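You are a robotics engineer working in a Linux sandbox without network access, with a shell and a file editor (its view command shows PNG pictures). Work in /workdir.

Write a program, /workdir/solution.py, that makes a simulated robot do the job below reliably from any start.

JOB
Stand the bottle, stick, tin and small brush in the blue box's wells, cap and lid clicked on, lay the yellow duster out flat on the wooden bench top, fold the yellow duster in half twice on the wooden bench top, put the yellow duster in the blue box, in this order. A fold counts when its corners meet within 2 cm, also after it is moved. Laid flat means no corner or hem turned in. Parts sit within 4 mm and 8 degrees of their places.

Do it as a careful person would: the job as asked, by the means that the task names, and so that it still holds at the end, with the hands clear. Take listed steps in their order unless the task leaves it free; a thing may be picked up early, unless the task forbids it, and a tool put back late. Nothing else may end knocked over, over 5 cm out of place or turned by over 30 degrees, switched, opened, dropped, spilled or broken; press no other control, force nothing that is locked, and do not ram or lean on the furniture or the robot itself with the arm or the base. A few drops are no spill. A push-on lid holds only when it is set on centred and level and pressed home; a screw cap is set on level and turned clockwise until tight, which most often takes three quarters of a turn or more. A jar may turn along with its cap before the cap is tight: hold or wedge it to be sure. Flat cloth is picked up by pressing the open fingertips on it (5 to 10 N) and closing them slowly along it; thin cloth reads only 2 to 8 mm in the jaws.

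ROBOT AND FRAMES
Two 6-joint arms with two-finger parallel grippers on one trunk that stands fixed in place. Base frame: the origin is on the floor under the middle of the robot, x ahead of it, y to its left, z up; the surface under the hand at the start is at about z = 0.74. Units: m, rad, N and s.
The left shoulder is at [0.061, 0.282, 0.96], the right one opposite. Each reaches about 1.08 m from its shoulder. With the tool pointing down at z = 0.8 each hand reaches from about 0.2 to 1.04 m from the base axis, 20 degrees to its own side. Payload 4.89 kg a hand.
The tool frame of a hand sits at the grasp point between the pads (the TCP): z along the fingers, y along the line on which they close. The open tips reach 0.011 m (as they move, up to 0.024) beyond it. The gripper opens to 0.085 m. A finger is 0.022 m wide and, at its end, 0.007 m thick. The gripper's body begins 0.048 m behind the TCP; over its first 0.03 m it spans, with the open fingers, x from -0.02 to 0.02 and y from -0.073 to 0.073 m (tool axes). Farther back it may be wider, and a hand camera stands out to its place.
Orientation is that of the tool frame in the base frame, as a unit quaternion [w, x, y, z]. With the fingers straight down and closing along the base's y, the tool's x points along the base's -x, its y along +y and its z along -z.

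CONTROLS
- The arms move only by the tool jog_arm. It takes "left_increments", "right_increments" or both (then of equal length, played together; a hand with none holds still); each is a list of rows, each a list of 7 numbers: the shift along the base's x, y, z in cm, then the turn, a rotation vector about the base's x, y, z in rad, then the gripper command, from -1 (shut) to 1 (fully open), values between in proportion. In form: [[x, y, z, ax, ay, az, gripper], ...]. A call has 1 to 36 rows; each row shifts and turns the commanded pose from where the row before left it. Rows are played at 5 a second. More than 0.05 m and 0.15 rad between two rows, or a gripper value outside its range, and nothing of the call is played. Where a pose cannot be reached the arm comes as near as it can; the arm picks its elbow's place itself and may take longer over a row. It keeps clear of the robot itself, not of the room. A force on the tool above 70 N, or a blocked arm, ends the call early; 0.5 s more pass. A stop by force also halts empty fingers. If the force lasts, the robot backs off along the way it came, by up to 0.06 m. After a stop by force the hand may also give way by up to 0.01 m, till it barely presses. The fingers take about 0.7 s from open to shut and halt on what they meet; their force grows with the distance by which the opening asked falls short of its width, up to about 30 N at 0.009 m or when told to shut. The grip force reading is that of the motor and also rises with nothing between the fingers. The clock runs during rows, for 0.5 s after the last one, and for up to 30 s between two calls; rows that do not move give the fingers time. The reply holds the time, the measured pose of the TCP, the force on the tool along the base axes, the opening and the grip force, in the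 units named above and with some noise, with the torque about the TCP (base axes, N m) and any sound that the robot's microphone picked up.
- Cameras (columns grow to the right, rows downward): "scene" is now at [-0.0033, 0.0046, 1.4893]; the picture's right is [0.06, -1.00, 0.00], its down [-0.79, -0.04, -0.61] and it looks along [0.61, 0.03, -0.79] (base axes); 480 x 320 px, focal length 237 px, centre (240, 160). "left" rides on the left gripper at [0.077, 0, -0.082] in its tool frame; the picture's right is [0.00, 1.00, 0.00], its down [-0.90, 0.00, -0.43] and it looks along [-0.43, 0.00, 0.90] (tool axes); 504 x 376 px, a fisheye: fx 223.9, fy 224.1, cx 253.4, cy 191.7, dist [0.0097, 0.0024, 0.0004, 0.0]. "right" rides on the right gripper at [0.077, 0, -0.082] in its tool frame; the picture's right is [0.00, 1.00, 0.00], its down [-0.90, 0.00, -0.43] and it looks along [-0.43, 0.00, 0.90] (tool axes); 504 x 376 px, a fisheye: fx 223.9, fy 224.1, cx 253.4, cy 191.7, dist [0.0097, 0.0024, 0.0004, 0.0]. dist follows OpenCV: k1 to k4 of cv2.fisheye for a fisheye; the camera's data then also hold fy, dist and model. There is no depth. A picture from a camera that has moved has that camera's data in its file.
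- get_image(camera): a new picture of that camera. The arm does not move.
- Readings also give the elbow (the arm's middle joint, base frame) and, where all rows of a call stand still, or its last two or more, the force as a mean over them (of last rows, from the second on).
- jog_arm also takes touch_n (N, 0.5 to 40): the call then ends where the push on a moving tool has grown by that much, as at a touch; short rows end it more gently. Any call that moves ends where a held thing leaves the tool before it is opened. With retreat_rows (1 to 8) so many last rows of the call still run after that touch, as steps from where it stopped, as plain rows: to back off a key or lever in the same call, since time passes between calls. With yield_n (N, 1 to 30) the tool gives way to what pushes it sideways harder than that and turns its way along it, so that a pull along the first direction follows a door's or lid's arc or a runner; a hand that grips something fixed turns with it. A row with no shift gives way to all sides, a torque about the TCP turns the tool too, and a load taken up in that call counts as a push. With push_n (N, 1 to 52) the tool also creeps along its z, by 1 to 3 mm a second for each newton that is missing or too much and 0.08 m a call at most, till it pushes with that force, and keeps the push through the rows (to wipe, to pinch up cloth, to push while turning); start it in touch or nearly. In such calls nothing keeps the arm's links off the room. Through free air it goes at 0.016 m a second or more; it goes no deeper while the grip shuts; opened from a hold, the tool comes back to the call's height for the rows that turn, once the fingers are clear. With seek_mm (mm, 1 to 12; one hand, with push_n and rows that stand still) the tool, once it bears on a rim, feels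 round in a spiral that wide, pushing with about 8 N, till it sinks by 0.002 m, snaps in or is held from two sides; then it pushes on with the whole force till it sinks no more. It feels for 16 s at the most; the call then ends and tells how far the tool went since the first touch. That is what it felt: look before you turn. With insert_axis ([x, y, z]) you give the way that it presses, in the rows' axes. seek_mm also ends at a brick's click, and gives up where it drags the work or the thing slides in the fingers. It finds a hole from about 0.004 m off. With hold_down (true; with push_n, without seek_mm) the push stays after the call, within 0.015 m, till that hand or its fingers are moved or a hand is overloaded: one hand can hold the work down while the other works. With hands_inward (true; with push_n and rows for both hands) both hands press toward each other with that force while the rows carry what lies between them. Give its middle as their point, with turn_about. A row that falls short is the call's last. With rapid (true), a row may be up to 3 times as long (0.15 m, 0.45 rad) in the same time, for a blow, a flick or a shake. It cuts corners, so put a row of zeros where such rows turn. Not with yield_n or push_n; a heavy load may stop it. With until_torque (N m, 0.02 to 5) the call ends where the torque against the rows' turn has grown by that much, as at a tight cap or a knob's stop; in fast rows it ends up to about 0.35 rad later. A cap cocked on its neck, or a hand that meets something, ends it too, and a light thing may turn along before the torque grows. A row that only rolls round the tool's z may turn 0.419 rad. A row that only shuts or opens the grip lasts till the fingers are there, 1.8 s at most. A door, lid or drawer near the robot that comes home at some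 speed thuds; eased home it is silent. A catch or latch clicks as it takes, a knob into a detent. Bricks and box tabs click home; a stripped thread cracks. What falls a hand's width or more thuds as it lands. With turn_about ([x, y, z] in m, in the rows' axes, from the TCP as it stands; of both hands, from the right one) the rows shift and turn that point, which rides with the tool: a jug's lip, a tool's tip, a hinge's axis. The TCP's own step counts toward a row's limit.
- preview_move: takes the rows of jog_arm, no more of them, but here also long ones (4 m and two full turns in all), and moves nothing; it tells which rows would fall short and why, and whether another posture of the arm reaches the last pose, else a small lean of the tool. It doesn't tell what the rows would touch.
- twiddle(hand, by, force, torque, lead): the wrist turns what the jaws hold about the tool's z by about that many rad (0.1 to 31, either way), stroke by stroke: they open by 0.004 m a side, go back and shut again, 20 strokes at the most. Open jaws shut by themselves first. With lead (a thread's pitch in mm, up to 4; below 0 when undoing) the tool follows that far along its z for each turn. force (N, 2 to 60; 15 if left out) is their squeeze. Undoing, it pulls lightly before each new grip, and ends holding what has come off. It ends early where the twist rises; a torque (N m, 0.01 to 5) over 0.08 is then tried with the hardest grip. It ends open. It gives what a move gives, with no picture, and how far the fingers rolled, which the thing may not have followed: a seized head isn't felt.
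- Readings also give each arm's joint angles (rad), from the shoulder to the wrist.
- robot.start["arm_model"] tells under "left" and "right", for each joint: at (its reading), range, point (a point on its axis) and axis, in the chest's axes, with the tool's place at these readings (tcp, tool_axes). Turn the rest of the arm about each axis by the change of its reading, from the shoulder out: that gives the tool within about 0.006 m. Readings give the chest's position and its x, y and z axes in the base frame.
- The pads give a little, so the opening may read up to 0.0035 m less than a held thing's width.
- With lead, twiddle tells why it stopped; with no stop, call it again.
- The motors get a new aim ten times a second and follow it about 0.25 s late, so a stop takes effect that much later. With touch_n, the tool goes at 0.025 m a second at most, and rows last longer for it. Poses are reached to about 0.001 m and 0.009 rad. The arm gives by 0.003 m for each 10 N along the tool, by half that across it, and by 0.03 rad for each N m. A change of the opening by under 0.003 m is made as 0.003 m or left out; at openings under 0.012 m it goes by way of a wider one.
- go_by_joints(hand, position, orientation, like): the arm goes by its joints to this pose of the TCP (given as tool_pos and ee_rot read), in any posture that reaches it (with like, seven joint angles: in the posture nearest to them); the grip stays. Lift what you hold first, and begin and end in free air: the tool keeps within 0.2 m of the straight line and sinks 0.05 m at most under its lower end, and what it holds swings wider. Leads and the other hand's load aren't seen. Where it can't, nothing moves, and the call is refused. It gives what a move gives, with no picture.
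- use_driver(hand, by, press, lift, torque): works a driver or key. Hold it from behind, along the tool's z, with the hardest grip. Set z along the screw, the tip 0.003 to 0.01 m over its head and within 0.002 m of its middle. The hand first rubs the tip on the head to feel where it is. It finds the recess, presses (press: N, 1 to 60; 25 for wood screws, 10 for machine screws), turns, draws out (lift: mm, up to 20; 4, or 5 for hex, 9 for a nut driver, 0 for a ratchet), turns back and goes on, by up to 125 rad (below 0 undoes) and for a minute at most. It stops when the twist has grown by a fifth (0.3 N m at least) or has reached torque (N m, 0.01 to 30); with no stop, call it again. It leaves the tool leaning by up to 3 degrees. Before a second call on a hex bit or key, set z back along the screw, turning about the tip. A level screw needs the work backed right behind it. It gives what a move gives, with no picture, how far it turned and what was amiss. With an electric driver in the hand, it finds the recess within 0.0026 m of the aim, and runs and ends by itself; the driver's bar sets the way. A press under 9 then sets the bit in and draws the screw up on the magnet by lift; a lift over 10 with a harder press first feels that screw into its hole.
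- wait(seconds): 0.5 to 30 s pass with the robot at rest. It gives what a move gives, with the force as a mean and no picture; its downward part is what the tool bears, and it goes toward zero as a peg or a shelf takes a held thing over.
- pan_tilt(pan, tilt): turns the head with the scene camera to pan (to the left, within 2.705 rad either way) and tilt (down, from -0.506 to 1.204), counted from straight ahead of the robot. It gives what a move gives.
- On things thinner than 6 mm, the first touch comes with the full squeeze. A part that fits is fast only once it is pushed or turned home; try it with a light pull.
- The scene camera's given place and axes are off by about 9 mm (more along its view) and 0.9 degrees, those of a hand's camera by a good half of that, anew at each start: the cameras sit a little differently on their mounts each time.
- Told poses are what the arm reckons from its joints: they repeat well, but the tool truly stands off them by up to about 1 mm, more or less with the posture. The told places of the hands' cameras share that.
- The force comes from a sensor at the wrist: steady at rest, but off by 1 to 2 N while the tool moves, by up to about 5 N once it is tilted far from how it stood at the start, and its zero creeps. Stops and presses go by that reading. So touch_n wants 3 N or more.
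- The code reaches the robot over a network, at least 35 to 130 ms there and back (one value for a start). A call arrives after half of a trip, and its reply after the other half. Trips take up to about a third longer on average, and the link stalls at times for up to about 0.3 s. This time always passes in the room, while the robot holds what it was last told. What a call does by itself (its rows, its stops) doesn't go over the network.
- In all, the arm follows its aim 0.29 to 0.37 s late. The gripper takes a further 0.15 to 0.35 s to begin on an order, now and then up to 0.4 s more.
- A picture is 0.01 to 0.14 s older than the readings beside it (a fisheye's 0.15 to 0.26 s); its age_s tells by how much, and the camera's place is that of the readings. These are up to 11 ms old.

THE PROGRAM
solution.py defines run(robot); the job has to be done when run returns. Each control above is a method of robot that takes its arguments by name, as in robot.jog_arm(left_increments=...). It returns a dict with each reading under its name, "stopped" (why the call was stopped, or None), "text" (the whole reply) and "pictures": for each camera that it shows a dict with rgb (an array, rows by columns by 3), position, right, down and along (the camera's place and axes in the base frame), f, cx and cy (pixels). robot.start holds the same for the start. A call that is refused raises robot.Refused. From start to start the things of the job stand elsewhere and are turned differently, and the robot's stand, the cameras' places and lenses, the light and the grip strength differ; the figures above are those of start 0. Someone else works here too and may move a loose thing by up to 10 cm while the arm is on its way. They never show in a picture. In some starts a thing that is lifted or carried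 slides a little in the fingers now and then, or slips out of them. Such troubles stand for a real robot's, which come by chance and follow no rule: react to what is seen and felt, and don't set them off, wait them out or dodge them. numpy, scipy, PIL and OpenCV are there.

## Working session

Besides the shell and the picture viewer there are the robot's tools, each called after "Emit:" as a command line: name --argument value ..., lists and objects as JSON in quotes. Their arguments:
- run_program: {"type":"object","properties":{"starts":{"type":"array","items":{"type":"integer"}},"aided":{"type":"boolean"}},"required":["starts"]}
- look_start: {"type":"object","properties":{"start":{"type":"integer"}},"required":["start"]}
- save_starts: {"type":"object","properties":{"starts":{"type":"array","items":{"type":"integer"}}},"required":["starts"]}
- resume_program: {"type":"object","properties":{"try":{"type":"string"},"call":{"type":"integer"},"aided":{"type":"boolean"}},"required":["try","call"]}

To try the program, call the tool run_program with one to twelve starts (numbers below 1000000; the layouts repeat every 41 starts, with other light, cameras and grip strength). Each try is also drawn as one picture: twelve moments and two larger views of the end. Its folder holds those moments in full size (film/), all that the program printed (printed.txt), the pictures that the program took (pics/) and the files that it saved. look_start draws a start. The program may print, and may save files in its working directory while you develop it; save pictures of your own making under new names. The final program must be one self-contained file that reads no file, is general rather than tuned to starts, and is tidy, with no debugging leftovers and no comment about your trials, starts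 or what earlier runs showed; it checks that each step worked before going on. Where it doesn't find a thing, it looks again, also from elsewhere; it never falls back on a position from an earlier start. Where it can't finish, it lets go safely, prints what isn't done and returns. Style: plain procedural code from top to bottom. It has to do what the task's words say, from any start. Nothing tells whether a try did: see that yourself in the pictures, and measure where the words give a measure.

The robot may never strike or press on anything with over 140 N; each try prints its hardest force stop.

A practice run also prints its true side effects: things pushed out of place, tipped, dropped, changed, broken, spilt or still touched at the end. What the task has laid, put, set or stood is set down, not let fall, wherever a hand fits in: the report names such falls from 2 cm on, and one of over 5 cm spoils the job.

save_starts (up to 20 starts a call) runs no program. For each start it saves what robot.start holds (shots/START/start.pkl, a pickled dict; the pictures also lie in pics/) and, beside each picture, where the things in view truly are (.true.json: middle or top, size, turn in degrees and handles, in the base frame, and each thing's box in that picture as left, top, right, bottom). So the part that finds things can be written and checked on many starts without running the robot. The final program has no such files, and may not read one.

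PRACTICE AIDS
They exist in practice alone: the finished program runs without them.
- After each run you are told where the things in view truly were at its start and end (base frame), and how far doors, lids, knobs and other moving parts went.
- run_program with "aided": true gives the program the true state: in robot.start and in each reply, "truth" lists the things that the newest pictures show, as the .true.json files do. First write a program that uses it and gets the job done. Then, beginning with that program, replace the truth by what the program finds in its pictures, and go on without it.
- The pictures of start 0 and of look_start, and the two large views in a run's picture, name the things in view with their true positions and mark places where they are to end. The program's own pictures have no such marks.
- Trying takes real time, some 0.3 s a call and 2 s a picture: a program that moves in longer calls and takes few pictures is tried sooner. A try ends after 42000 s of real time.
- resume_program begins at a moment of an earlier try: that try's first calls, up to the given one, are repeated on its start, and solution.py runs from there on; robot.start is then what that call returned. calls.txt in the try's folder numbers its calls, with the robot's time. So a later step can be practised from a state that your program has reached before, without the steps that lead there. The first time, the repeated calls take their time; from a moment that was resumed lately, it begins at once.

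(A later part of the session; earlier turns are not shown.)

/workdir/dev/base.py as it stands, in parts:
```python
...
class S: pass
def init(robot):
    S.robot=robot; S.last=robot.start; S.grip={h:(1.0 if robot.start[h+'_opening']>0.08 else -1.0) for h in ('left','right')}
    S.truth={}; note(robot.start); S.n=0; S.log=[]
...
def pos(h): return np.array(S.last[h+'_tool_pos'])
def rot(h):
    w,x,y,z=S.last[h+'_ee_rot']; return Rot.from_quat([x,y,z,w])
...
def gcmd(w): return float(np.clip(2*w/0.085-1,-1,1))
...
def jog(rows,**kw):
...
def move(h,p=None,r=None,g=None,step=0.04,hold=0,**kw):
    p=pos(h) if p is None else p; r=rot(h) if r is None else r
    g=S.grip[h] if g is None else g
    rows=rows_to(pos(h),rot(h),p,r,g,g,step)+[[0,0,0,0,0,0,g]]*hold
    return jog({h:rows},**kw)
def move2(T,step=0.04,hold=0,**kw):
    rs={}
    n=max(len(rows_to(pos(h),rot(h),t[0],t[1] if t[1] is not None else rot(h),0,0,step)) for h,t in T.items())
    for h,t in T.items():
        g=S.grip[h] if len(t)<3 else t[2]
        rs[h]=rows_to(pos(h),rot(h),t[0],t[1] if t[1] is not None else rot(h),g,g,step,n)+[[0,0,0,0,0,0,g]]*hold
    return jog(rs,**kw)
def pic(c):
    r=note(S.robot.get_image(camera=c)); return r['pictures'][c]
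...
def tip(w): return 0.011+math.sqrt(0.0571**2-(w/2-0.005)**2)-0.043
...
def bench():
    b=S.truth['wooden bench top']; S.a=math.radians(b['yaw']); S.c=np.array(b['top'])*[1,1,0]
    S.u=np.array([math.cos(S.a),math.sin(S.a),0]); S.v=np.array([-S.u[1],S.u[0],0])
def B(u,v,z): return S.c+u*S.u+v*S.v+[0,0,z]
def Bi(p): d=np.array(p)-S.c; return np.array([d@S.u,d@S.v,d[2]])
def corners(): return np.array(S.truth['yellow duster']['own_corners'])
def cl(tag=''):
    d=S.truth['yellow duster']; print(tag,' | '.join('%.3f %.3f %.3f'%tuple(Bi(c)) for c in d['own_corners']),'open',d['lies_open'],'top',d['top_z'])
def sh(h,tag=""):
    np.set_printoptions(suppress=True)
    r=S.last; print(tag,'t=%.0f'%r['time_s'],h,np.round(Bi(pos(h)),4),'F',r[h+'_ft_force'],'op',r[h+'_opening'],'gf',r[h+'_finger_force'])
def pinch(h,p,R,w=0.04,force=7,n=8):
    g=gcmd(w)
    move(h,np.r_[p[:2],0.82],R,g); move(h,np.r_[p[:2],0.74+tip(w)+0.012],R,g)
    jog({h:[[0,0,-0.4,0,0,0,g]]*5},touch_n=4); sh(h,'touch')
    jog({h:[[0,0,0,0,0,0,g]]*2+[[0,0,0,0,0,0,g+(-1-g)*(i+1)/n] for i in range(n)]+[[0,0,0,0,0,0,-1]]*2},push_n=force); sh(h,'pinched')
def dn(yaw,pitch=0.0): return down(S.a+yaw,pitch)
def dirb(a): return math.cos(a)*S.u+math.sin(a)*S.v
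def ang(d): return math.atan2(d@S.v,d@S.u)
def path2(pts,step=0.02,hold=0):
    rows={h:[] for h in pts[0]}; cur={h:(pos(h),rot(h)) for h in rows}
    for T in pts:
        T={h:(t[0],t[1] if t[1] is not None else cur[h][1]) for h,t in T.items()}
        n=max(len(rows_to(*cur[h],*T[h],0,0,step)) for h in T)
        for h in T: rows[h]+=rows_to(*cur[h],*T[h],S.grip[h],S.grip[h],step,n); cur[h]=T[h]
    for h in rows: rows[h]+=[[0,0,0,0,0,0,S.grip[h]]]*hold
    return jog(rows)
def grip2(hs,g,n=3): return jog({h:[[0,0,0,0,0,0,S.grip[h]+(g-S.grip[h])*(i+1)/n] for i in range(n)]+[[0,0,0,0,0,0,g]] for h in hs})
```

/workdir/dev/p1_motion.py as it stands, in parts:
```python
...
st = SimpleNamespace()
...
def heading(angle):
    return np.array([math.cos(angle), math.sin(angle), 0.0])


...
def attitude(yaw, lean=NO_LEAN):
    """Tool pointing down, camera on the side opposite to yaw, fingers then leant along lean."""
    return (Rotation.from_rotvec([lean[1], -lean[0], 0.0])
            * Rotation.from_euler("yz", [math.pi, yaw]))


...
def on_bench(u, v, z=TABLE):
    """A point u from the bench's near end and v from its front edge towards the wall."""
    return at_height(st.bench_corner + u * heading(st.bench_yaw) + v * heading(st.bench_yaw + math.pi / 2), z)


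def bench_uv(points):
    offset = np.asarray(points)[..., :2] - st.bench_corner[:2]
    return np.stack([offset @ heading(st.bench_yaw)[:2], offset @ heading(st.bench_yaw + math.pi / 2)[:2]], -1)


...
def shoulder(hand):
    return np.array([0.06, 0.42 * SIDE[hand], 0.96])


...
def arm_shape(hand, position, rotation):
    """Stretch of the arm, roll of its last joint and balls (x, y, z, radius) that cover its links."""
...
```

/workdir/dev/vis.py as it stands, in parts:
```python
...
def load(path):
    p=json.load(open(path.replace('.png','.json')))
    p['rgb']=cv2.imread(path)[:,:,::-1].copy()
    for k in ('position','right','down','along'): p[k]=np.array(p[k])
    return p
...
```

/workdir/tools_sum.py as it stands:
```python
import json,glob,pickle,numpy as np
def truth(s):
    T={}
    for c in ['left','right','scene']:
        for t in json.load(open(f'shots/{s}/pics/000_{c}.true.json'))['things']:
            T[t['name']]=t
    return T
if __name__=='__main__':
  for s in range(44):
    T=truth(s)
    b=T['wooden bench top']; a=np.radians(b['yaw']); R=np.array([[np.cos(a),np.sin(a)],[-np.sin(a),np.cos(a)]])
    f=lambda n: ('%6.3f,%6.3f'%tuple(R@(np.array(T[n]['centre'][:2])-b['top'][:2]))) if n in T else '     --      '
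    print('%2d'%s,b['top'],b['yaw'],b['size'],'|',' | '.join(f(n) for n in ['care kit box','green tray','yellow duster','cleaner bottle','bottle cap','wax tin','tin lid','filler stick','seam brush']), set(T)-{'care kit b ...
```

```bash
cd /workdir && cat dev/base.py && echo ------- && cat dev/c3.py && echo ------- && cat dev/c2.py && echo ---- && cat dev/e2.py
```

```text
import math, time, pickle
import numpy as np, cv2
from scipy.spatial.transform import Rotation as Rot

class S: pass
def init(robot):
    S.robot=robot; S.last=robot.start; S.grip={h:(1.0 if robot.start[h+'_opening']>0.08 else -1.0) for h in ('left','right')}
    S.truth={}; note(robot.start); S.n=0; S.log=[]
def note(r):
    if 'left_tool_pos' in r: S.last=r
    t=r.get('truth')
    if t:
        if isinstance(t,dict): t=t.get('things',t)
        for x in t: S.truth[x['name']]=x
    return r
def pos(h): return np.array(S.last[h+'_tool_pos'])
def rot(h):
    w,x,y,z=S.last[h+'_ee_rot']; return Rot.from_quat([x,y,z,w])
def down(yaw,pitch=0.0,roll=0.0):
    return Rot.from_euler('z',yaw)*Rot.from_euler('y',math.pi+pitch)*Rot.from_euler('x',roll)
def gcmd(w): return float(np.clip(2*w/0.085-1,-1,1))
def rows_to(p0,r0,p1,r1,g0,g1,step,n=None):
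    d=np.asarray(p1)-p0; a=(r1*r0.inv()).as_rotvec()
    if n is None: n=max(1,math.ceil(np.linalg.norm(d)/step),math.ceil(np.linalg.norm(a)/0.14))
    return [[*(100*d/n),*(a/n),g0+(g1-g0)*(i+1)/n] for i in range(n)]
def jog(rows,**kw):
    n=max(len(v) for v in rows.values())
    for h in rows:
        rows[h]=[[float(x) for x in r] for r in rows[h]]
        while len(rows[h])<n: rows[h].append([0,0,0,0,0,0,rows[h][-1][6]])
    for i in range(0,n,36):
        r=note(S.robot.jog_arm(**{h+'_increments':v[i:i+36] for h,v in rows.items()},**kw))
        for h in rows: S.grip[h]=rows[h][min(n,i+36)-1][6]
        if r['stopped']:
            if 'as much as was asked' not in r['stopped']: print('STOP',r['stopped'][:110])
            break
    return r
def move(h,p=None,r=None,g=None,step=0.04,hold=0,**kw):
    p=pos(h) if p is None else p; r=rot(h) if r is None else r
    g=S.grip[h] if g is None else g
    rows=rows_to(pos(h),rot(h),p,r,g,g,step)+[[0,0,0,0,0,0,g]]*hold
    return jog({h:rows},**kw)
def move2(T,step=0.04,hold=0,**kw):
    rs={}
    n=max(len(rows_to(pos(h),rot(h),t[0],t[1] if t[1] is not None else rot(h),0,0,step)) for h,t in T.items())
    for h,t in T.items():
        g=S.grip[h] if len(t)<3 else t[2]
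        rs[h]=rows_to(pos(h),rot(h),t[0],t[1] if t[1] is not None else rot(h),g,g,step,n)+[[0,0,0,0,0,0,g]]*hold
    return jog(rs,**kw)
def pic(c):
    r=note(S.robot.get_image(camera=c)); return r['pictures'][c]
def st(h,tag=''):
    r=S.last
    print(tag,'t=%.1f'%r['time_s'],h,r[h+'_tool_pos'],'F',r[h+'_ft_force'],'M',r[h+'_moment'],'op',r[h+'_opening'],'gf',r[h+'_finger_force'],r['stopped'],{k:r[k] for k in r if 'sound' in k})

SIDE={'left':1,'right':-1}
def arm(h,p,R):
    s=SIDE[h]; M=R.as_matrix(); z=M[:,2]
    base=np.array([0.06,0.42*s,0.96]); W=np.asarray(p)-0.242*z; d=W-base
    hd=math.atan2(d[1],d[0])+s*math.asin(min(1,0.133/math.hypot(d[0],d[1])))
    e=np.array([math.cos(hd),math.sin(hd),0]); n=np.array([-e[1],e[0],0])
    a5=np.cross(z,n); a5/=np.linalg.norm(a5)
    W2=W-0.1*a5; L=math.hypot((W2-base)@e,W2[2]-0.96)
    roll=math.atan2(np.cross(a5,-M[:,0])@-z,-M[:,0]@a5)
    return L,roll,hd
def tip(w): return 0.011+math.sqrt(0.0571**2-(w/2-0.005)**2)-0.043
def settle(h,p,r,g=None):
    move(h,p,r,g,hold=1)
    for i in range(2):
        if np.linalg.norm(pos(h)-p)>0.0004: move(h,p,r,g,hold=0)
    assert np.linalg.norm(pos(h)-p)<0.003,(pos(h),p)
def bench():
    b=S.truth['wooden bench top']; S.a=math.radians(b['yaw']); S.c=np.array(b['top'])*[1,1,0]
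    S.u=np.array([math.cos(S.a),math.sin(S.a),0]); S.v=np.array([-S.u[1],S.u[0],0])
def B(u,v,z): return S.c+u*S.u+v*S.v+[0,0,z]
def Bi(p): d=np.array(p)-S.c; return np.array([d@S.u,d@S.v,d[2]])
def corners(): return np.array(S.truth['yellow duster']['own_corners'])
def cl(tag=''):
    d=S.truth['yellow duster']; print(tag,' | '.join('%.3f %.3f %.3f'%tuple(Bi(c)) for c in d['own_corners']),'open',d['lies_open'],'top',d['top_z'])
def sh(h,tag=""):
    np.set_printoptions(suppress=True)
    r=S.last; print(tag,'t=%.0f'%r['time_s'],h,np.round(Bi(pos(h)),4),'F',r[h+'_ft_force'],'op',r[h+'_opening'],'gf',r[h+'_finger_force'])
def pinch(h,p,R,w=0.04,force=7,n=8):
    g=gcmd(w)
    move(h,np.r_[p[:2],0.82],R,g); move(h,np.r_[p[:2],0.74+tip(w)+0.012],R,g)
    jog({h:[[0,0,-0.4,0,0,0,g]]*5},touch_n=4); sh(h,'touch')
    jog({h:[[0,0,0,0,0,0,g]]*2+[[0,0,0,0,0,0,g+(-1-g)*(i+1)/n] for i in range(n)]+[[0,0,0,0,0,0,-1]]*2},push_n=force); sh(h,'pinched')
def dn(yaw,pitch=0.0): return down(S.a+yaw,pitch)
def dirb(a): return math.cos(a)*S.u+math.sin(a)*S.v
def ang(d): return math.atan2(d@S.v,d@S.u)
def path2(pts,step=0.02,hold=0):
    rows={h:[] for h in pts[0]}; cur={h:(pos(h),rot(h)) for h in rows}
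    for T in pts:
        T={h:(t[0],t[1] if t[1] is not None else cur[h][1]) for h,t in T.items()}
        n=max(len(rows_to(*cur[h],*T[h],0,0,step)) for h in T)
        for h in T: rows[h]+=rows_to(*cur[h],*T[h],S.grip[h],S.grip[h],step,n); cur[h]=T[h]
    for h in rows: rows[h]+=[[0,0,0,0,0,0,S.grip[h]]]*hold
    return jog(rows)
def grip2(hs,g,n=3): return jog({h:[[0,0,0,0,0,0,S.grip[h]+(g-S.grip[h])*(i+1)/n] for i in range(n)]+[[0,0,0,0,0,0,g]] for h in hs})
-------
def run(robot):
    init(robot); pic('scene'); bench(); cl('start'); S.grip['right']=1
    L,R='left','right'; C=corners()
    D=C[0]; d=ang(C[1]-D)-math.pi/4
    pinch(R,D+0.028*dirb(d),dn(d+math.pi/2-0.785),0.03); pic(R); cl('D')
    print('dist',np.linalg.norm((pos(R)-pos(L))[:2]), 'yaws',ang(-rot(L).as_matrix()[:,0]),ang(-rot(R).as_matrix()[:,0]))
    W=0.235
    path2([{L:(pos(L)+[0,0,0.2],None),R:(pos(R)+[0,0,0.22],None)},{L:(B(-0.55,0.15,1.1),None),R:(B(-0.55,0.15-W,1.1),None)}],0.03,hold=2); pic('scene'); cl('hang'); sh(L); sh(R)
    W=0.245
    path2([{L:(B(-0.45,0.15,1.07),None),R:(B(-0.45,0.15-W,1.07),None)}],0.02,hold=2); cl('hang'); sh(L); sh(R)
    path2([{L:(B(u,0.15,z),None),R:(B(u,0.15-W,z),None)} for u,z in [(-0.47,1.0),(-0.60,0.85),(-0.70,0.785),(-0.72,0.772)]],0.025,hold=1); cl('laid'); sh(L); sh(R); pic('scene')
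    grip2([L,R],gcmd(0.04)); cl('open')
    path2([{L:(pos(L)+[0,0,0.08],None),R:(pos(R)+[0,0,0.08],None)},{L:(B(-0.56,0.04,0.98),dn(0)),R:(B(-0.6,-0.3,1.0),dn(0.8))}],0.04); grip2([L,R],1); pic(L); pic('scene'); cl('flat')
-------
def run(robot):
    init(robot); pic('scene'); bench(); cl('start')
    L,R='left','right'; c=corners()[1]
    p=c-0.015*S.v
    pinch(L,p,dn(0),0.04); cl('pinched')
    path2([{L:(B(-0.56,0.08,0.95),None)},{L:(B(-0.47,-0.03,1.15),dn(0.8,-0.3))}],0.035,hold=3); sh(L); pic('scene'); cl('hang')
    path2([{L:(B(-0.52,0.02,1.05),None)},{L:(B(-0.66,0.16,0.86),None)},{L:(B(-0.72,0.22,0.80),dn(0.8))}],0.025,hold=1); 
    move(R,B(-0.5,-0.03,0.93),dn(0.8),gcmd(0.085)); pic(R); pic('scene'); cl('kite')
    C=corners()[3]; d=ang(pos(L)-C)
    side=-1
    E=C+0.065*dirb(d+side*0.55)
    pinch(R,E,dn(d+side*0.78),0.03); pic(R)
    a=ang(pos(R)-pos(L)); D=np.linalg.norm((pos(R)-pos(L))[:2]); print('dist',D)
    D=0.275
    e=dirb(-0.7); n=dirb(-0.7+1.571)
    A0=B(-0.78,0.05,1.02)
    path2([{L:(pos(L)+[0,0,0.2],None),R:(pos(R)+[0,0,0.24],None)},{L:(A0,None),R:(A0+D*e,None)}],0.03,hold=2); pic('scene'); cl('hang2'); sh(L); sh(R)
    pts=[]
    for s,z in [(0.03,0.95),(0.12,0.84),(0.22,0.785)]:
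        A=A0+s*n; A[2]=z; pts.append({L:(A,None),R:(A+D*e,None)})
    path2(pts,0.025,hold=1); cl('swept'); sh(L); sh(R)
    grip2([R],gcmd(0.04)); move(R,pos(R)+[0,0,0.08]); move(R,B(-0.56,0.0,0.93),dn(0.8),1); pic(R); pic('scene'); cl('free')
----
def run(robot):
    init(robot)
    move2({'right':(np.array([0.45,-0.45,1.0]),down(0)),'left':(np.array([0.55,0.25,1.0]),down(0))})
    pic('scene')
    T={k:dict(v) for k,v in S.truth.items()}
    box=np.array(T['care kit box']['centre']); a=math.radians(T['care kit box']['yaw'])
    u=np.array([math.cos(a),math.sin(a),0]); v=np.array([-math.sin(a),math.cos(a),0])
    W={'cleaner bottle':0.0805,'filler stick':0.0297,'wax tin':-0.0253,'seam brush':-0.0863,'tin lid':-0.0253,'bottle cap':0.0805}
    D={'cleaner bottle':0.045,'filler stick':0.022,'wax tin':0.011,'seam brush':0.009,'tin lid':0.008,'bottle cap':0.016}
    HOME={'right':np.array([0.45,-0.45,1.0]),'left':np.array([0.55,0.25,1.0])}
    h=None
    for n in ['seam brush','wax tin','tin lid','filler stick','cleaner bottle','bottle cap']:
        c=np.array(T[n]['centre']); top=T[n]['foot_top_z'][1]; w=T[n]['size'][1]
        h2='left' if arm('left',np.r_[c[:2],0.88],down(0))[0]<0.80 else 'right'
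        if h and h2!=h: move(h,HOME[h],down(0))
        h=h2
        yaw=a; ya=a
        if n=='seam brush':
            yaw=(math.radians(T[n]['yaw'])-a+math.pi/2)%math.pi-math.pi/2+a
        if n in('filler stick','cleaner bottle','bottle cap','tin lid'): ya=a+math.pi/2
        if n in('wax tin',): ya=a+math.pi/2; yaw=a+math.pi/2
        z=top-D[n]+tip(w)
        op=gcmd(w+0.012)
        move(h,np.r_[pos(h)[:2],0.88])
        move(h,np.r_[c[:2],0.88],down(yaw),op)
        settle(h,np.r_[c[:2],z],down(yaw)); st(h,n+' at'); 
        move(h,g=-1,hold=2); st(h,'shut')
        if S.last[h+'_opening']<0.01: return
        move(h,np.r_[c[:2],0.88],hold=1); st(h,'lifted'); pic(h); print(S.truth[n])
        wp=box+0.113*u+W[n]*v
        off=z-0.74
        zr={'tin lid':0.785,'bottle cap':0.845}.get(n,0.772)
        move(h,np.r_[wp[:2],0.90],down(ya))
        settle(h,np.r_[wp[:2],zr+off+0.004],down(ya)); st(h,'over'); pic(h); print(S.truth[n], wp)
        r=jog({h:[[0,0,-0.3,0,0,0,-1]]*15},touch_n=5); st(h,'touch'); print('bottom',pos(h)[2]-off); 
        if n in('tin lid','bottle cap'):
            r=jog({h:[[0,0,0,0,0,0,-1]]*10},push_n=35); st(h,'push'); print(r['text'].split('pan, tilt')[1])
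        pic(h); print(S.truth[n])
        move(h,g=op,hold=2); st(h,'open')
        move(h,np.r_[wp[:2],0.90]); pic(h); print(S.truth[n])
    move(h,HOME[h],down(0),1)
```

View /workdir/start0/pics/000_scene.png

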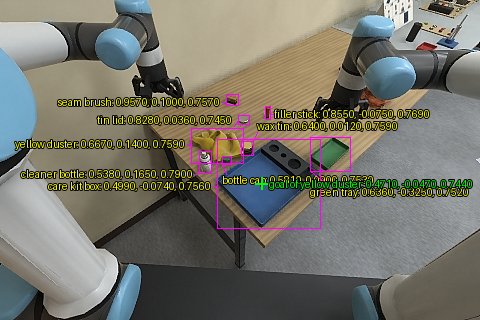

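```bash
cd /workdir && cat dev/vis.py dev/data.py dev/d1.py dev/mont.py; ls runs/010_start13 runs/010_start13/pics; cat runs/010_start13/printed.txt; cat runs/011_start13/printed.txt
```

```text
import json, numpy as np, cv2
def load(path):
    p=json.load(open(path.replace('.png','.json')))
    p['rgb']=cv2.imread(path)[:,:,::-1].copy()
    for k in ('position','right','down','along'): p[k]=np.array(p[k])
    return p
def project(p,P):
    d=np.asarray(P,float)-p['position']
    x=d@p['right']; y=d@p['down']; z=d@p['along']
    if 'dist' in p:
        r=np.hypot(x,y)+1e-12; t=np.arctan2(r,z); k=p['dist']; t2=t*t
        td=t*(1+t2*(k[0]+t2*(k[1]+t2*(k[2]+t2*k[3]))))
        return np.stack([p['cx']+p['f']*td*x/r,p['cy']+p['fy']*td*y/r],-1)
    return np.stack([p['cx']+p['f']*x/z,p['cy']+p['f']*y/z],-1)
def ortho(p,c,yaw,hw,hh,res,z):
    a=np.arange(-hw,hw,res); b=np.arange(hh,-hh,-res); A,B=np.meshgrid(a,b)
    P=np.stack([c[0]+A*np.cos(yaw)-B*np.sin(yaw),c[1]+A*np.sin(yaw)+B*np.cos(yaw),A*0+z],-1)
    uv=project(p,P).astype(np.float32)
    return cv2.remap(p['rgb'],uv[...,0],uv[...,1],cv2.INTER_CUBIC)
import pickle,glob,numpy as np,cv2
def logs(pat='012_*'):
    return {f.split('/')[-2]:pickle.load(open(f,'rb')) for f in sorted(glob.glob(f'/workdir/runs/{pat}/log.pkl'))}
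def grid(ims,out,cols,scale=1):
    h=max(i.shape[0] for i in ims); w=max(i.shape[1] for i in ims); rows=(len(ims)+cols-1)//cols
    M=np.zeros((rows*h,cols*w,3),np.uint8)
    for k,i in enumerate(ims):
        if i.ndim==2: i=np.dstack([i]*3)
        M[k//cols*h:k//cols*h+i.shape[0],k%cols*w:k%cols*w+i.shape[1]]=i
    if scale!=1: M=cv2.resize(M,None,fx=scale,fy=scale,interpolation=cv2.INTER_AREA if scale<1 else cv2.INTER_CUBIC)
    cv2.imwrite(out,M[:,:,::-1])

def run(robot):
    import pickle
    st.robot=robot; st.heard=[]; keep(robot.start); st.grip={h:1.0 for h in HANDS}
    T={t['name']:t for t in robot.start['truth']}
    b=T['wooden bench top']; st.bench_yaw=a=math.radians(b['yaw']); st.bench_width=0.78
    st.bench_corner=np.array(b['top'])-0.74*heading(a)-0.39*heading(a+math.pi/2)
    log=[]
    def pic(h,tag):
        r=robot.get_image(camera=h)
        for t in r['truth']: T[t['name']]=t
        log.append(dict(tag=tag,hand=h,pic=r['pictures'][h],pos=tool_position(h),rot=tool_rotation(h).as_matrix(),truth=dict(T),opening=opening(h)))
    def go(h,p,yaw):
        try: q=pose(h,p,yaw)
        except Trouble as e: print(e); return False
        s=travel({h:[q]},rest=1)
        e=np.linalg.norm(tool_position(h)-p)
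        if s or e>0.004: print('short',h,p,e,s)
        return True
    PARK={'left':np.array([0.45,0.36,1.02]),'right':np.array([0.45,-0.42,1.02])}
    wells=np.array(T['care kit box']['centre'])+0.113*heading(a)
    travel({h:[pose(h,PARK[h],0)] for h in HANDS})
    log.append(dict(tag='scene',pic=robot.get_image(camera='scene')['pictures']['scene'],truth=dict(T)))
    for h in ['right','left']:
        for u,v in ([(0.45,0.32)] if h=='right' else [(0.17,0.52),(0.36,0.55)]):
            go(h,on_bench(u,v,1.02),a); pic(h,'survey')
        m=arm_heading(h,wells)
        for dy,z,off in [(-1.4,0.87,0.0),(-0.7,0.87,0.06),(0,0.96,0.0),(0.7,0.87,0.0),(1.4,0.87,0.06)]:
            go(h,at_height(wells+off*heading(m+dy),z),m+dy); pic(h,'cal')
        for n in ['cleaner bottle','filler stick','wax tin','seam brush','bottle cap','tin lid']:
            c=np.array(T[n]['centre'])
            if (flat_distance(c,shoulder('left'))<flat_distance(c,shoulder('right'))+0.03)!=(h=='left'): continue
            m=arm_heading(h,c)
            if go(h,at_height(c,0.875),m): pic(h,n)
        travel({h:[pose(h,PARK[h],0)]})
    pickle.dump(log,open('log.pkl','wb'))
import sys
from PIL import Image, ImageDraw
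def mont(files,out,cols=3,scale=1.0):
    ims=[Image.open(f).convert('RGB') for f in files]
    w=int(max(i.size[0] for i in ims)*scale); h=int(max(i.size[1] for i in ims)*scale)
    rows=(len(ims)+cols-1)//cols
    M=Image.new('RGB',(w*cols,h*rows))
    for k,(im,f) in enumerate(zip(ims,files)):
        im=im.resize((int(im.size[0]*scale),int(im.size[1]*scale)),Image.LANCZOS)
        ImageDraw.Draw(im).text((3,3),'/'.join(f.split('/')[-3:]).replace('pics/','').replace('runs/',''),fill=(255,0,255))
        M.paste(im,(k%cols*w,k//cols*h))
    M.save(out)
if __name__=='__main__':
    mont(sys.argv[4:],sys.argv[1],int(sys.argv[2]),float(sys.argv[3]))
runs/010_start13:
calls.txt
film
film.png
pics
printed.txt
solution.py

runs/010_start13/pics:
136_scene.json
136_scene.png
143_scene.json
143_scene.png
147_right.json
147_right.png
148_scene.json
148_scene.png
154_right.json
154_right.png
156_scene.json
156_scene.png
161_right.json
161_right.png
162_scene.json
162_scene.png
start -0.621 0.091 0.750 | -0.560 0.132 0.744 | -0.607 -0.058 0.741 | -0.668 -0.032 0.741 open 0.26 top 0.801
touch t=154 left [-0.5602  0.1165  0.7648] F [-0.4, -0.2, 1.5] op 0.0399 gf 0.2
pinched t=159 left [-0.5602  0.1175  0.766 ] F [0.3, 1.3, 6.7] op 0.0018 gf 43.4
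pinched -0.620 0.097 0.751 | -0.568 0.118 0.748 | -0.607 -0.058 0.741 | -0.668 -0.032 0.741 open 0.27 top 0.799
 t=163 left [-0.4707 -0.0308  1.1468] F [-0.2, 0.9, 0.2] op 0.0018 gf 43.9
hang -0.446 -0.042 0.860 | -0.472 -0.033 1.127 | -0.492 0.034 0.855 | -0.484 -0.109 0.741 open 0.15 top 1.14
kite -0.557 0.098 0.757 | -0.725 0.215 0.781 | -0.533 0.165 0.741 | -0.501 -0.065 0.741 open 0.4 top 0.803
touch t=176 right [-5.071e-01 -6.000e-04  7.657e-01] F [0.1, 0.0, 2.1] op 0.0301 gf 0.1
pinched t=182 right [-5.064e-01  6.000e-04  7.660e-01] F [0.6, -0.7, 7.5] op 0.0021 gf 43.6
dist 0.3058236092913691
hang2 -0.674 -0.009 0.771 | -0.786 0.045 1.001 | -0.607 -0.072 0.829 | -0.548 -0.169 0.918 open 0.22 top 1.011
 t=186 left [-0.7799  0.0495  1.0195] F [-0.1, -0.3, 0.2] op 0.0018 gf 44.2
 t=186 right [-0.5706 -0.1286  1.0159] F [0.3, 0.0, 0.2] op 0.0018 gf 43.7
swept -0.663 0.013 0.741 | -0.644 0.213 0.767 | -0.564 -0.014 0.741 | -0.416 -0.035 0.741 open 0.5 top 0.777
 t=190 left [-0.6386  0.2184  0.7852] F [-0.4, 0.2, 0.0] op 0.0018 gf 44.0
 t=190 right [-0.4277  0.0408  0.7855] F [0.1, -0.2, 0.3] op 0.0018 gf 43.6
free -0.663 0.013 0.741 | -0.644 0.213 0.767 | -0.564 -0.014 0.741 | -0.387 -0.030 0.741 open 0.53 top 0.777
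start -0.663 0.013 0.741 | -0.644 0.213 0.767 | -0.564 -0.014 0.741 | -0.387 -0.030 0.741 open 0.53 top 0.777
touch t=200 right [-0.6418  0.031   0.7649] F [0.2, -0.3, 1.7] op 0.0297 gf 0.1
pinched t=203 right [-0.6413  0.0315  0.765 ] F [1.6, -1.1, 6.5] op 0.0 gf 34.8
D -0.665 0.014 0.741 | -0.644 0.213 0.767 | -0.564 -0.014 0.741 | -0.385 -0.029 0.741 open 0.53 top 0.777
dist 0.18662381948722406 yaws 0.7953860310266228 1.4795188095885146
hang -0.605 0.197 0.822 | -0.556 0.146 1.082 | -0.624 0.182 0.811 | -0.484 0.030 0.741 open 0.21 top 1.092
 t=207 left [-0.5506  0.1505  1.1   ] F [-0.2, 0.1, -0.6] op 0.0018 gf 44.1
 t=207 right [-0.5498 -0.0856  1.0962] F [0.2, 0.1, -0.3] op 0.0 gf 35.4
hang -0.441 0.196 0.793 | -0.455 0.145 1.052 | -0.431 0.216 0.771 | -0.484 0.029 0.741 open 0.15 top 1.062
 t=210 left [-0.449   0.1499  1.0702] F [-0.4, 0.0, -0.1] op 0.0018 gf 43.8
 t=210 right [-0.4497 -0.095   1.0702] F [0.4, -0.2, 0.0] op 0.0 gf 35.4
laid -0.498 0.212 0.768 | -0.726 0.145 0.754 | -0.461 0.201 0.744 | -0.484 0.028 0.741 open 0.33 top 0.798
 t=214 left [-0.7201  0.1502  0.7718] F [0.0, -0.3, 0.5] op 0.0018 gf 44.1
 t=214 right [-0.7202 -0.0947  0.7713] F [0.1, -0.9, 0.4] op 0.0 gf 35.3
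open -0.498 0.212 0.768 | -0.740 0.137 0.744 | -0.461 0.201 0.744 | -0.484 0.028 0.741 open 0.35 top 0.797
flat -0.498 0.212 0.768 | -0.740 0.136 0.741 | -0.461 0.201 0.744 | -0.484 0.028 0.741 open 0.35 top 0.797
```

```bash
cd /workdir && python3 dev/mont.py /tmp/m.png 3 1.0 runs/010_start13/pics/136_scene.png runs/010_start13/pics/143_scene.png runs/010_start13/pics/147_right.png runs/010_start13/pics/148_scene.png runs/010_start13/pics/156_scene.png runs/010_start13/pics/161_right.png; python3 - <<'E'
import json,glob
t=json.load(open(glob.glob('/workdir/shots/13/pics/*scene.true.json')[0]))
t=t if isinstance(t,list) else t.get('things',t)
for x in t:
    if 'duster' in x['name'] or 'box' in x['name']: print(x)
E
```

```text
{'name': 'yellow duster', 'centre': [0.631, 0.104, 0.757], 'corners': [[0.579, -0.011, 0.741], [0.726, 0.146, 0.744], [0.635, 0.211, 0.764], [0.529, 0.078, 0.745]], 'top_z': 0.801, 'own_corners': [[0.654, 0.16, 0.75], [0.726, 0.146, 0.744], [0.559, 0.045, 0.741], [0.534, 0.107, 0.741]], 'lies_open': 0.26, 'box': [187, 137, 235, 167]}
{'name': 'blue box', 'top': [0.436, -0.082, 0.744], 'size': [0.224, 0.226], 'yaw': -45.0}
{'name': 'care kit box', 'centre': [0.463, -0.11, 0.756], 'size': [0.31, 0.235, 0.032], 'yaw': -45.0, 'tilt': 0, 'foot_top_z': [0.74, 0.772], 'box': [214, 142, 300, 219]}
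```

View /tmp/m.png

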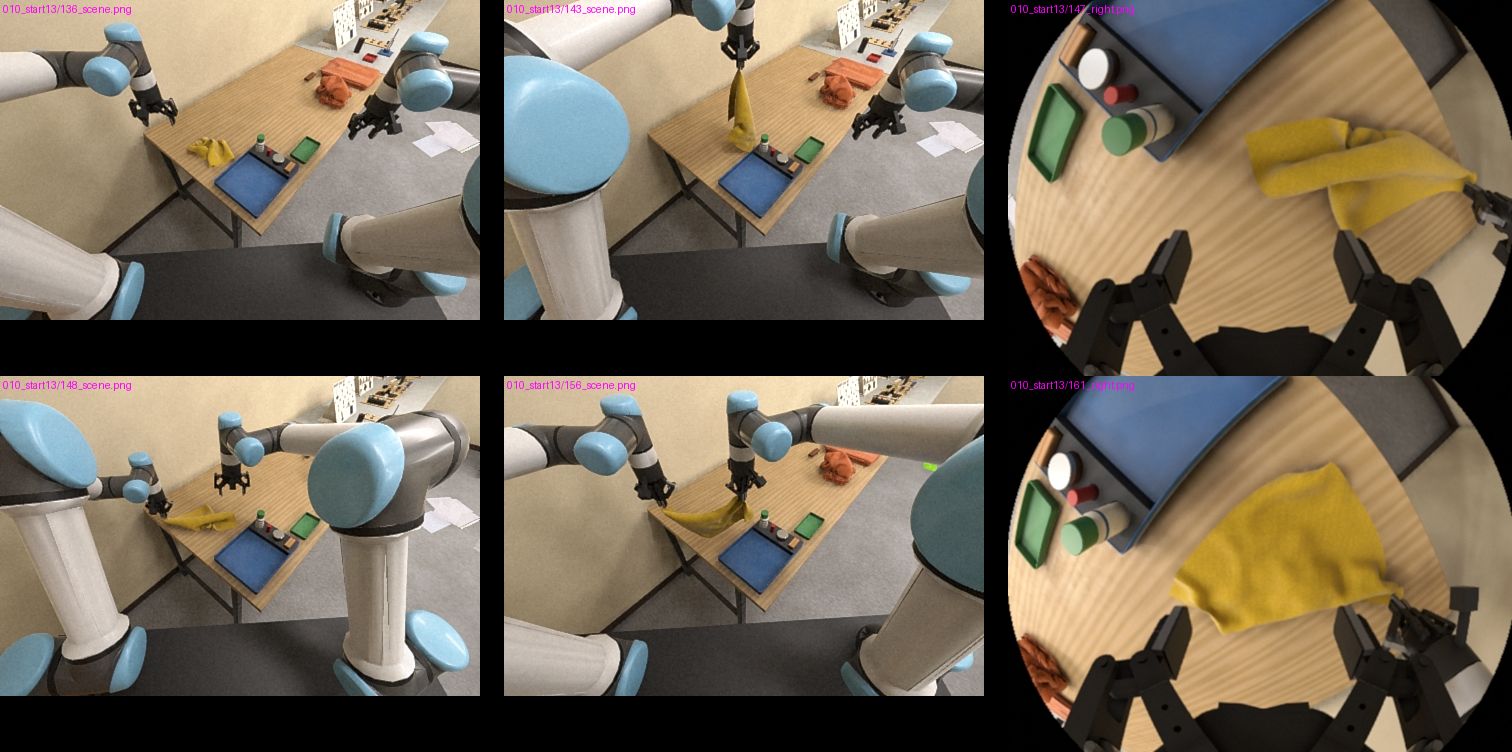

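```bash
cd /workdir && cat > dev/c4.py <<'E'

def run(robot):
    init(robot); pic('scene'); bench(); cl('start'); S.grip['right']=1
    L,R='left','right'; C=corners()
    D=B(-0.662,0.0,0.74)
    pinch(R,D,dn(0.8),0.05); pic(R); cl('D')
    print('dist',np.linalg.norm((pos(R)-pos(L))[:2]), 'yaws',ang(-rot(L).as_matrix()[:,0]),ang(-rot(R).as_matrix()[:,0]))
    W=0.225
    path2([{L:(pos(L)+[0,0,0.2],None),R:(pos(R)+[0,0,0.22],None)},{L:(B(-0.55,0.19,1.1),dn(0,-0.3)),R:(B(-0.55,0.19-W,1.1),dn(0,-0.3))}],0.03,hold=2); pic('scene'); cl('hang'); sh(L); sh(R)
    for W in (0.235,0.245,0.255):
        path2([{L:(B(-0.55,0.19,1.1),None),R:(B(-0.55,0.19-W,1.1),None)}],0.02,hold=3); cl('hang'); print(W,S.last['left_mean force'],S.last['right_mean force'])
        if np.linalg.norm(np.subtract(S.last['left_mean force'],S.last['right_mean force']))>2.5: break
    pic('scene'); pic(L); cl('hang')
    path2([{L:(B(-0.38,0.19,1.08),dn(0,-0.5)),R:(B(-0.38,0.19-W,1.08),dn(0,-0.5))}],0.03,hold=2); cl('far'); sh(L); sh(R)
    path2([{L:(B(u,0.19,z),None),R:(B(u,0.19-W,z),None)} for u,z in [(-0.40,1.03),(-0.46,0.99),(-0.60,0.87),(-0.68,0.795),(-0.715,0.772)]],0.025,hold=1); cl('laid'); sh(L); sh(R); pic('scene')
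    grip2([L,R],gcmd(0.04)); cl('open')
    path2([{L:(pos(L)+[0,0,0.08],None),R:(pos(R)+[0,0,0.08],None)},{L:(B(-0.56,0.06,0.98),dn(0)),R:(B(-0.6,-0.3,1.0),dn(0.8))}],0.04); grip2([L,R],1); pic(L); pic('scene'); cl('flat')
E
cat dev/base.py dev/c4.py > solution.py; python3 -c "
import pickle;d=pickle.load(open('shots/0/start.pkl','rb'));print(d.keys())"; tail -5 runs/011_start13/calls.txt; grep -n mean runs/008_start13/calls.txt | head -3
```

```text
dict_keys(['stopped', 'text', 'time_s', 'left_tool_pos', 'left_ee_rot', 'left_ft_force', 'left_moment', 'left_opening', 'left_finger_force', 'left_joint angles', 'left_elbow', 'right_tool_pos', 'right_ee_rot', 'right_ft_force', 'right_moment', 'right_opening', 'right_finger_force', 'right_joint angles', 'right_elbow', 'chest position', 'chest axes', 'head pan, tilt', 'pictures', 'arm_model'])
146 216.6 s jog_arm
147 219.3 s jog_arm
148 221.8 s jog_arm
149 221.9 s get_image
150 222.0 s get_image
```

```bash
cd /workdir && sed -i "s/S.last\['left_mean force'\]/mf(L)/g; s/S.last\['right_mean force'\]/mf(R)/g" dev/c4.py && cat >> dev/base.py <<'E'
def mf(h):
    k=[k for k in S.last if 'mean' in k and h in k]
    return S.last[k[0]] if k else S.last[h+'_ft_force']
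E
cat dev/base.py dev/c4.py > solution.py
```

```text
(no output)
```

Emit:
resume_program --try "runs/010_start13" --call 134 --aided true

```text
start 13: the program ran to its end; ended at 230 s after 19 calls; force stops 0; side effects: none; picture: runs/013_start13/film.png
truly, at the start (base frame, m): cleaner bottle middle [0.48, 0.116, 0.79], turned -97.0 degrees; filler stick middle [0.649, -0.08, 0.769], turned 32.0 degrees; wax tin middle [0.769, 0.101, 0.759], turned 51.0 degrees; seam brush middle [0.683, -0.026, 0.757], turned 1.0 degrees; bottle cap middle [0.552, 0.162, 0.753], turned -112.0 degrees; tin lid middle [0.771, -0.266, 0.745], turned -127.0 degrees; yellow duster middle [0.631, 0.104, 0.757], its own corners [[0.654, 0.16, 0.75], [0.726, 0.146, 0.744], [0.559, 0.045, 0.741], [0.534, 0.107, 0.741]], 26% lying open; wooden bench top top [1.029, -0.343, 0.74], turned -45.0 degrees; blue box top [0.436, -0.082, 0.744], turned -45.0 degrees; green tray middle [0.601, -0.361, 0.752], turned -45.0 degrees; care kit box middle [0.463, -0.11, 0.756], turned -45.0 degrees
truly, at the end (base frame, m): cleaner bottle middle [0.601, -0.133, 0.804], turned -7.0 degrees; filler stick middle [0.564, -0.169, 0.783], turned 123.0 degrees; wax tin middle [0.526, -0.208, 0.773], turned 52.0 degrees; seam brush middle [0.483, -0.251, 0.771], turned -45.0 degrees; bottle cap middle [0.601, -0.133, 0.846], turned -24.0 degrees; tin lid middle [0.526, -0.208, 0.79], turned -32.0 degrees; yellow duster middle [0.658, 0.116, 0.745], its own corners [[0.486, 0.158, 0.741], [0.65, 0.311, 0.744], [0.873, 0.122, 0.741], [0.655, -0.099, 0.741]], 84% lying open; wooden bench top top [1.029, -0.343, 0.74], turned -45.0 degrees; blue box top [0.436, -0.082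, 0.744], turned -45.0 degrees; care kit box middle [0.463, -0.11, 0.756], turned -45.0 degrees; green tray middle [0.601, -0.361, 0.752], turned -45.0 degrees
start -0.663 0.013 0.741 | -0.644 0.213 0.767 | -0.564 -0.014 0.741 | -0.387 -0.030 0.741 open 0.53 top 0.777
touch t=199 right [-0.6619 -0.0004  0.7625] F [0.2, -0.1, 1.8] op 0.0504 gf 0.1
pinched t=204 right [-0.6618  0.0005  0.7657] F [-0.7, 0.2, 6.9] op 0.0021 gf 43.2
D -0.688 -0.004 0.742 | -0.644 0.213 0.767 | -0.565 -0.015 0.742 | -0.400 -0.051 0.741 open 0.5 top 0.777
dist 0.21870930478605619 yaws 0.7973859607593516 0.7994059335607043
hang -0.582 -0.030 1.067 | -0.552 0.188 1.081 | -0.534 0.170 0.803 | -0.517 -0.101 0.837 open 0.16 top 1.098
 t=208 left [-0.5498  0.1884  1.1013] F [-2.1, -2.7, 0.6] op 0.0018 gf 43.9
 t=208 right [-0.5497 -0.0354  1.0972] F [3.6, 4.4, -0.1] op 0.0021 gf 44.0
hang -0.582 -0.037 1.070 | -0.550 0.187 1.079 | -0.529 0.160 0.800 | -0.522 -0.095 0.837 open 0.17 top 1.101
0.235 [-7.07, -9.63, 1.16] [8.5, 10.55, -0.04]
hang -0.582 -0.037 1.070 | -0.550 0.187 1.079 | -0.530 0.159 0.800 | -0.524 -0.095 0.837 open 0.16 top 1.101
far -0.406 -0.038 1.044 | -0.377 0.187 1.062 | -0.361 0.160 0.791 | -0.366 -0.098 0.826 open 0.15 top 1.087
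 t=212 left [-0.3793  0.1872  1.0813] F [-9.9, -13.1, 2.4] op 0.0021 gf 44.0
 t=212 right [-0.3806 -0.0438  1.0799] F [11.6, 15.1, 0.2] op 0.0021 gf 43.7
laid -0.737 -0.031 0.741 | -0.713 0.191 0.753 | -0.438 0.218 0.741 | -0.436 -0.092 0.741 open 0.82 top 0.782
 t=218 left [-0.7151  0.1906  0.7727] F [-11.5, -17.6, 7.8] op 0.0024 gf 43.5
 t=218 right [-0.7149 -0.0433  0.7742] F [13.7, 17.3, -0.2] op 0.0021 gf 43.9
open -0.738 -0.030 0.741 | -0.728 0.193 0.747 | -0.439 0.218 0.741 | -0.437 -0.092 0.741 open 0.84 top 0.782
flat -0.738 -0.030 0.741 | -0.730 0.194 0.744 | -0.439 0.218 0.741 | -0.437 -0.092 0.741 open 0.84 top 0.782
```

```bash
cd /workdir && python3 dev/mont.py /tmp/m.png 3 1.0 $(ls runs/013_start13/pics/*.png | tail -6)
```

```text
(no output)
```

View /tmp/m.png

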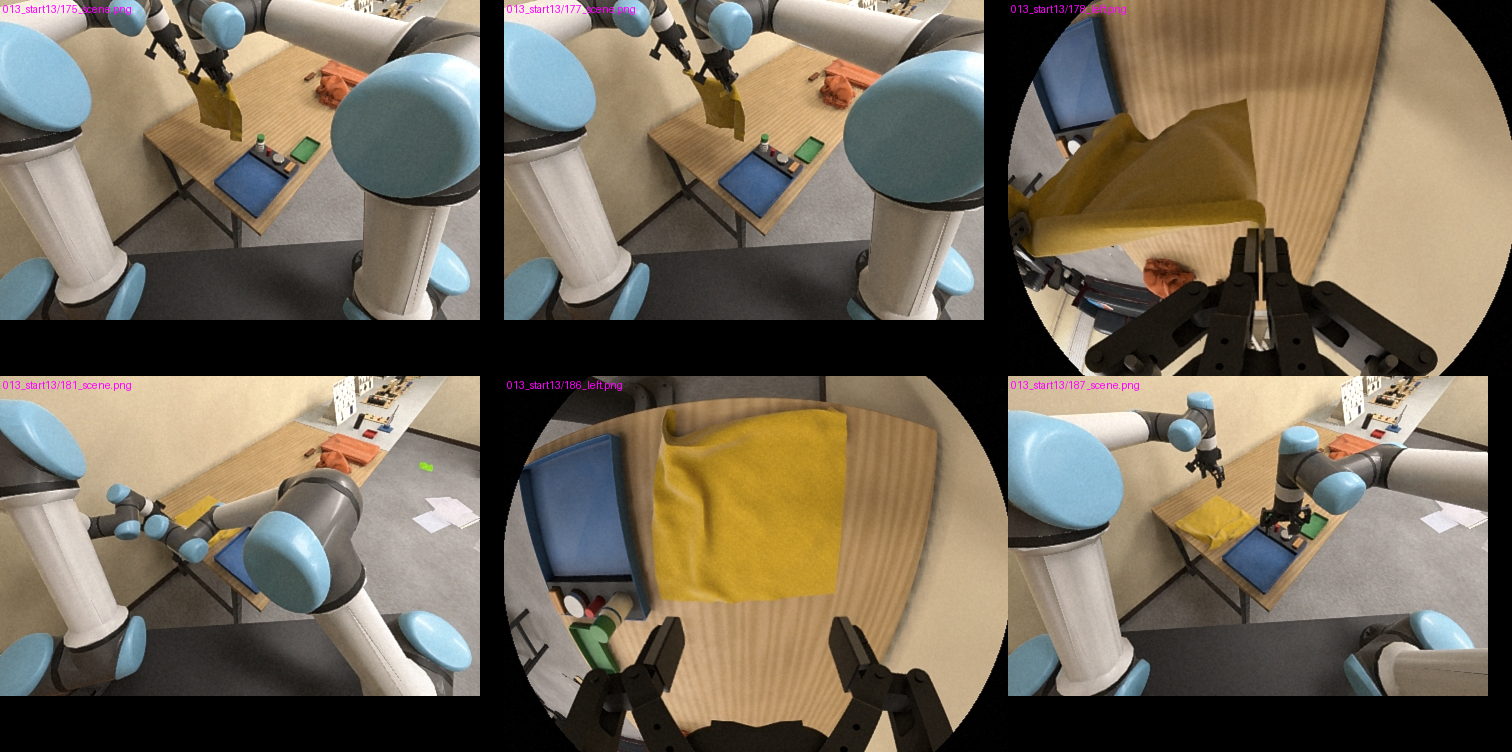

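```bash
cd /workdir && cat > /tmp/r.py <<'E'
import sys; sys.path.insert(0,'/workdir'); 
exec(open('/workdir/dev/p1_motion.py').read())
from tools_sum import truth
import collections
rows=[]
for s in range(41):
    T=truth(s); T=T if isinstance(T,dict) else {t['name']:t for t in T}
    b=T['wooden bench top']; a=math.radians(b['yaw']); st.bench_yaw=a; st.bench_width=.78
    st.bench_corner=np.array(b['top'])-0.74*heading(a)-0.39*heading(a+math.pi/2)
    r=[s]+list(bench_uv(shoulder('left')))+list(bench_uv(shoulder('right')))
    for h,u,v in [('left',.29,.58),('left',.03,.58),('right',.29,.33),('right',.03,.33),('right',.29,.58),('left',.29,.33)]:
        p=on_bench(u,v,0.765); r.append(arm_shape(h,p,attitude(0))[0])
    rows.append(r)
rows=np.array(rows); np.set_printoptions(precision=3,suppress=True,linewidth=200)
print('s Lu Lv Ru Rv | L@FL L@NL R@FR R@NR R@FL L@FR')
m=rows[:,0]!=25
print(rows[m].min(0)); print(np.median(rows[m],0)); print(rows[m].max(0)); print(rows[25]); print(rows[13]); print(collections.Counter(np.round(rows[:,1:3],3).tolist().__iter__().__class__ and [tuple(x) for x in np.round(rows[:,1:3],3).tolist()]))
E
python3 /tmp/r.py
```

```text
s Lu Lv Ru Rv | L@FL L@NL R@FR R@NR R@FL L@FR
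[ 0.    -0.584  0.144  0.01  -0.45   0.735  0.502  0.592  0.569  0.839  0.67 ]
[19.5   -0.485  0.194  0.109 -0.4    0.78   0.563  0.664  0.624  0.905  0.687]
[40.    -0.484  0.244  0.11  -0.35   0.848  0.615  0.704  0.674  0.948  0.776]
[25.    -0.27   0.625 -0.27  -0.215  0.448  0.179  0.672  0.51   0.865  0.521]
[13.    -0.485  0.244  0.109 -0.35   0.735  0.502  0.592  0.573  0.839  0.67 ]
Counter({(-0.485, 0.144): 17, (-0.485, 0.244): 11, (-0.485, 0.195): 3, (-0.484, 0.194): 3, (-0.535, 0.194): 2, (-0.534, 0.144): 2, (-0.534, 0.244): 1, (-0.27, 0.625): 1, (-0.584, 0.194): 1})
```

```bash
cd /workdir && cat >> dev/base.py <<'E'
def pinch2(P,w=0.04,force=7,n=8,zapp=0.84):
    """P: hand -> (inner finger point, outward direction angle (bench), yaw (bench)); inner finger stays put"""
    g=gcmd(w)
    c={h:p+w/2*dirb(a) for h,(p,a,y) in P.items()}
    move2({h:(np.r_[c[h][:2],zapp],dn(P[h][2]),g) for h in P})
    move2({h:(np.r_[c[h][:2],0.74+tip(w)+0.012],dn(P[h][2]),g) for h in P})
    for h in P:
        jog({h:[[0,0,-0.4,0,0,0,g]]*5},touch_n=4)
        d=-100*w/2/n*dirb(P[h][1])
        jog({h:[[0,0,0,0,0,0,g]]*3+[[d[0],d[1],0,0,0,0,g+(-1-g)*(i+1)/n] for i in range(n)]+[[0,0,0,0,0,0,-1]]*2},push_n=force); sh(h,'pinched')
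def cb(): return np.array([Bi(c) for c in corners()])
def pick(su,sv):
    C=cb(); m=C.mean(0); return C[np.argmax((C-m)[:,0]*su+(C-m)[:,1]*sv)]
def look(tag=''):
    L,R='left','right'
    path2([{L:(pos(L)+[0,0,0.06],None),R:(pos(R)+[0,0,0.06],None)},{L:(B(-0.54,0.09,0.96),dn(0)),R:(B(-0.6,-0.3,1.0),dn(0.8))}],0.045); grip2([L,R],1,1); pic(L); cl(tag)
E
cat > dev/c5.py <<'E'

def run(robot):
    init(robot); pic('scene'); bench(); cl('start')
    L,R='left','right'
    a=pick(1,1); b=pick(1,-1)
    move(R,B(-0.55,-0.1,0.95),dn(0.3))
    pinch2({L:(B(a[0]-0.042,a[1]-0.018,0.74),0,-1.571),R:(B(b[0]-0.033,b[1]+0.033,0.74),-0.785,0.785)},0.036); pic(L); pic(R); cl('pinched')
    W=np.linalg.norm((pos(R)-pos(L))[:2]); print('W',W); W-=0.003
    V=0.225
    path2([{L:(B(-0.52,V,0.9),None),R:(B(-0.52,V-W,0.9),None)},{L:(B(-0.55,V,1.1),None),R:(B(-0.55,V-W,1.1),None)}],0.03,hold=2); pic('scene'); cl('hang'); sh(L); sh(R)
    lean=Rot.from_rotvec(-0.5*S.v)
    rl,rr=lean*rot(L),lean*rot(R)
    path2([{L:(B(-0.37,V,1.08),rl),R:(B(-0.37,V-W,1.08),rr)}],0.03,hold=2); cl('far'); sh(L); sh(R)
    path2([{L:(B(u,V,z),None),R:(B(u,V-W,z),None)} for u,z in [(-0.39,1.04),(-0.45,0.99),(-0.59,0.87),(-0.66,0.795),(-0.70,0.772)]],0.025,hold=1); pic('scene'); cl('laid'); sh(L); sh(R); pic(L); pic(R)
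    grip2([L,R],gcmd(0.04)); 
    look('flat')
E
cat dev/base.py dev/c5.py > solution.py; tail -1 runs/013_start13/calls.txt
```

```text
153 229.5 s get_image
```

Emit:
resume_program --try "runs/013_start13" --call 153 --aided true

```text
start 13: the program crashed; ended at 230 s after 1 calls; force stops 0; side effects: none; picture: runs/014_start13/film.png
truly, at the start (base frame, m): cleaner bottle middle [0.48, 0.116, 0.79], turned -97.0 degrees; filler stick middle [0.649, -0.08, 0.769], turned 32.0 degrees; wax tin middle [0.769, 0.101, 0.759], turned 51.0 degrees; seam brush middle [0.683, -0.026, 0.757], turned 1.0 degrees; bottle cap middle [0.552, 0.162, 0.753], turned -112.0 degrees; tin lid middle [0.771, -0.266, 0.745], turned -127.0 degrees; yellow duster middle [0.631, 0.104, 0.757], its own corners [[0.654, 0.16, 0.75], [0.726, 0.146, 0.744], [0.559, 0.045, 0.741], [0.534, 0.107, 0.741]], 26% lying open; wooden bench top top [1.029, -0.343, 0.74], turned -45.0 degrees; blue box top [0.436, -0.082, 0.744], turned -45.0 degrees; green tray middle [0.601, -0.361, 0.752], turned -45.0 degrees; care kit box middle [0.463, -0.11, 0.756], turned -45.0 degrees
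truly, at the end (base frame, m): cleaner bottle middle [0.601, -0.133, 0.804], turned -7.0 degrees; filler stick middle [0.564, -0.169, 0.783], turned 123.0 degrees; wax tin middle [0.526, -0.208, 0.773], turned 52.0 degrees; seam brush middle [0.483, -0.251, 0.771], turned -45.0 degrees; bottle cap middle [0.601, -0.133, 0.846], turned -24.0 degrees; tin lid middle [0.526, -0.208, 0.79], turned -32.0 degrees; yellow duster middle [0.658, 0.116, 0.745], its own corners [[0.486, 0.158, 0.741], [0.65, 0.311, 0.744], [0.873, 0.122, 0.741], [0.655, -0.099, 0.741]], 84% lying open; blue box top [0.436, -0.082, 0.744], turned -45.0 degrees; care kit box middle [0.463, -0.11, 0.756], turned -45.0 degrees; green tray middle [0.601, -0.361, 0.752], turned -45.0 degrees
Traceback (most recent call last):
  File "solution.py", line 121, in run
    init(robot); pic('scene'); bench(); cl('start')
                               ~~~~~^^
  File "solution.py", line 73, in bench
    b=S.truth['wooden bench top']; S.a=math.radians(b['yaw']); S.c=np.array(b['top'])*[1,1,0]
      ~~~~~~~^^^^^^^^^^^^^^^^^^^^
KeyError: 'wooden bench top'
```

```bash
cd /workdir; python3 dev/mont.py /tmp/m.png 4 0.8 $(ls runs/014_start13/pics/*.png | tail -8)
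```

```text
(no output)
```

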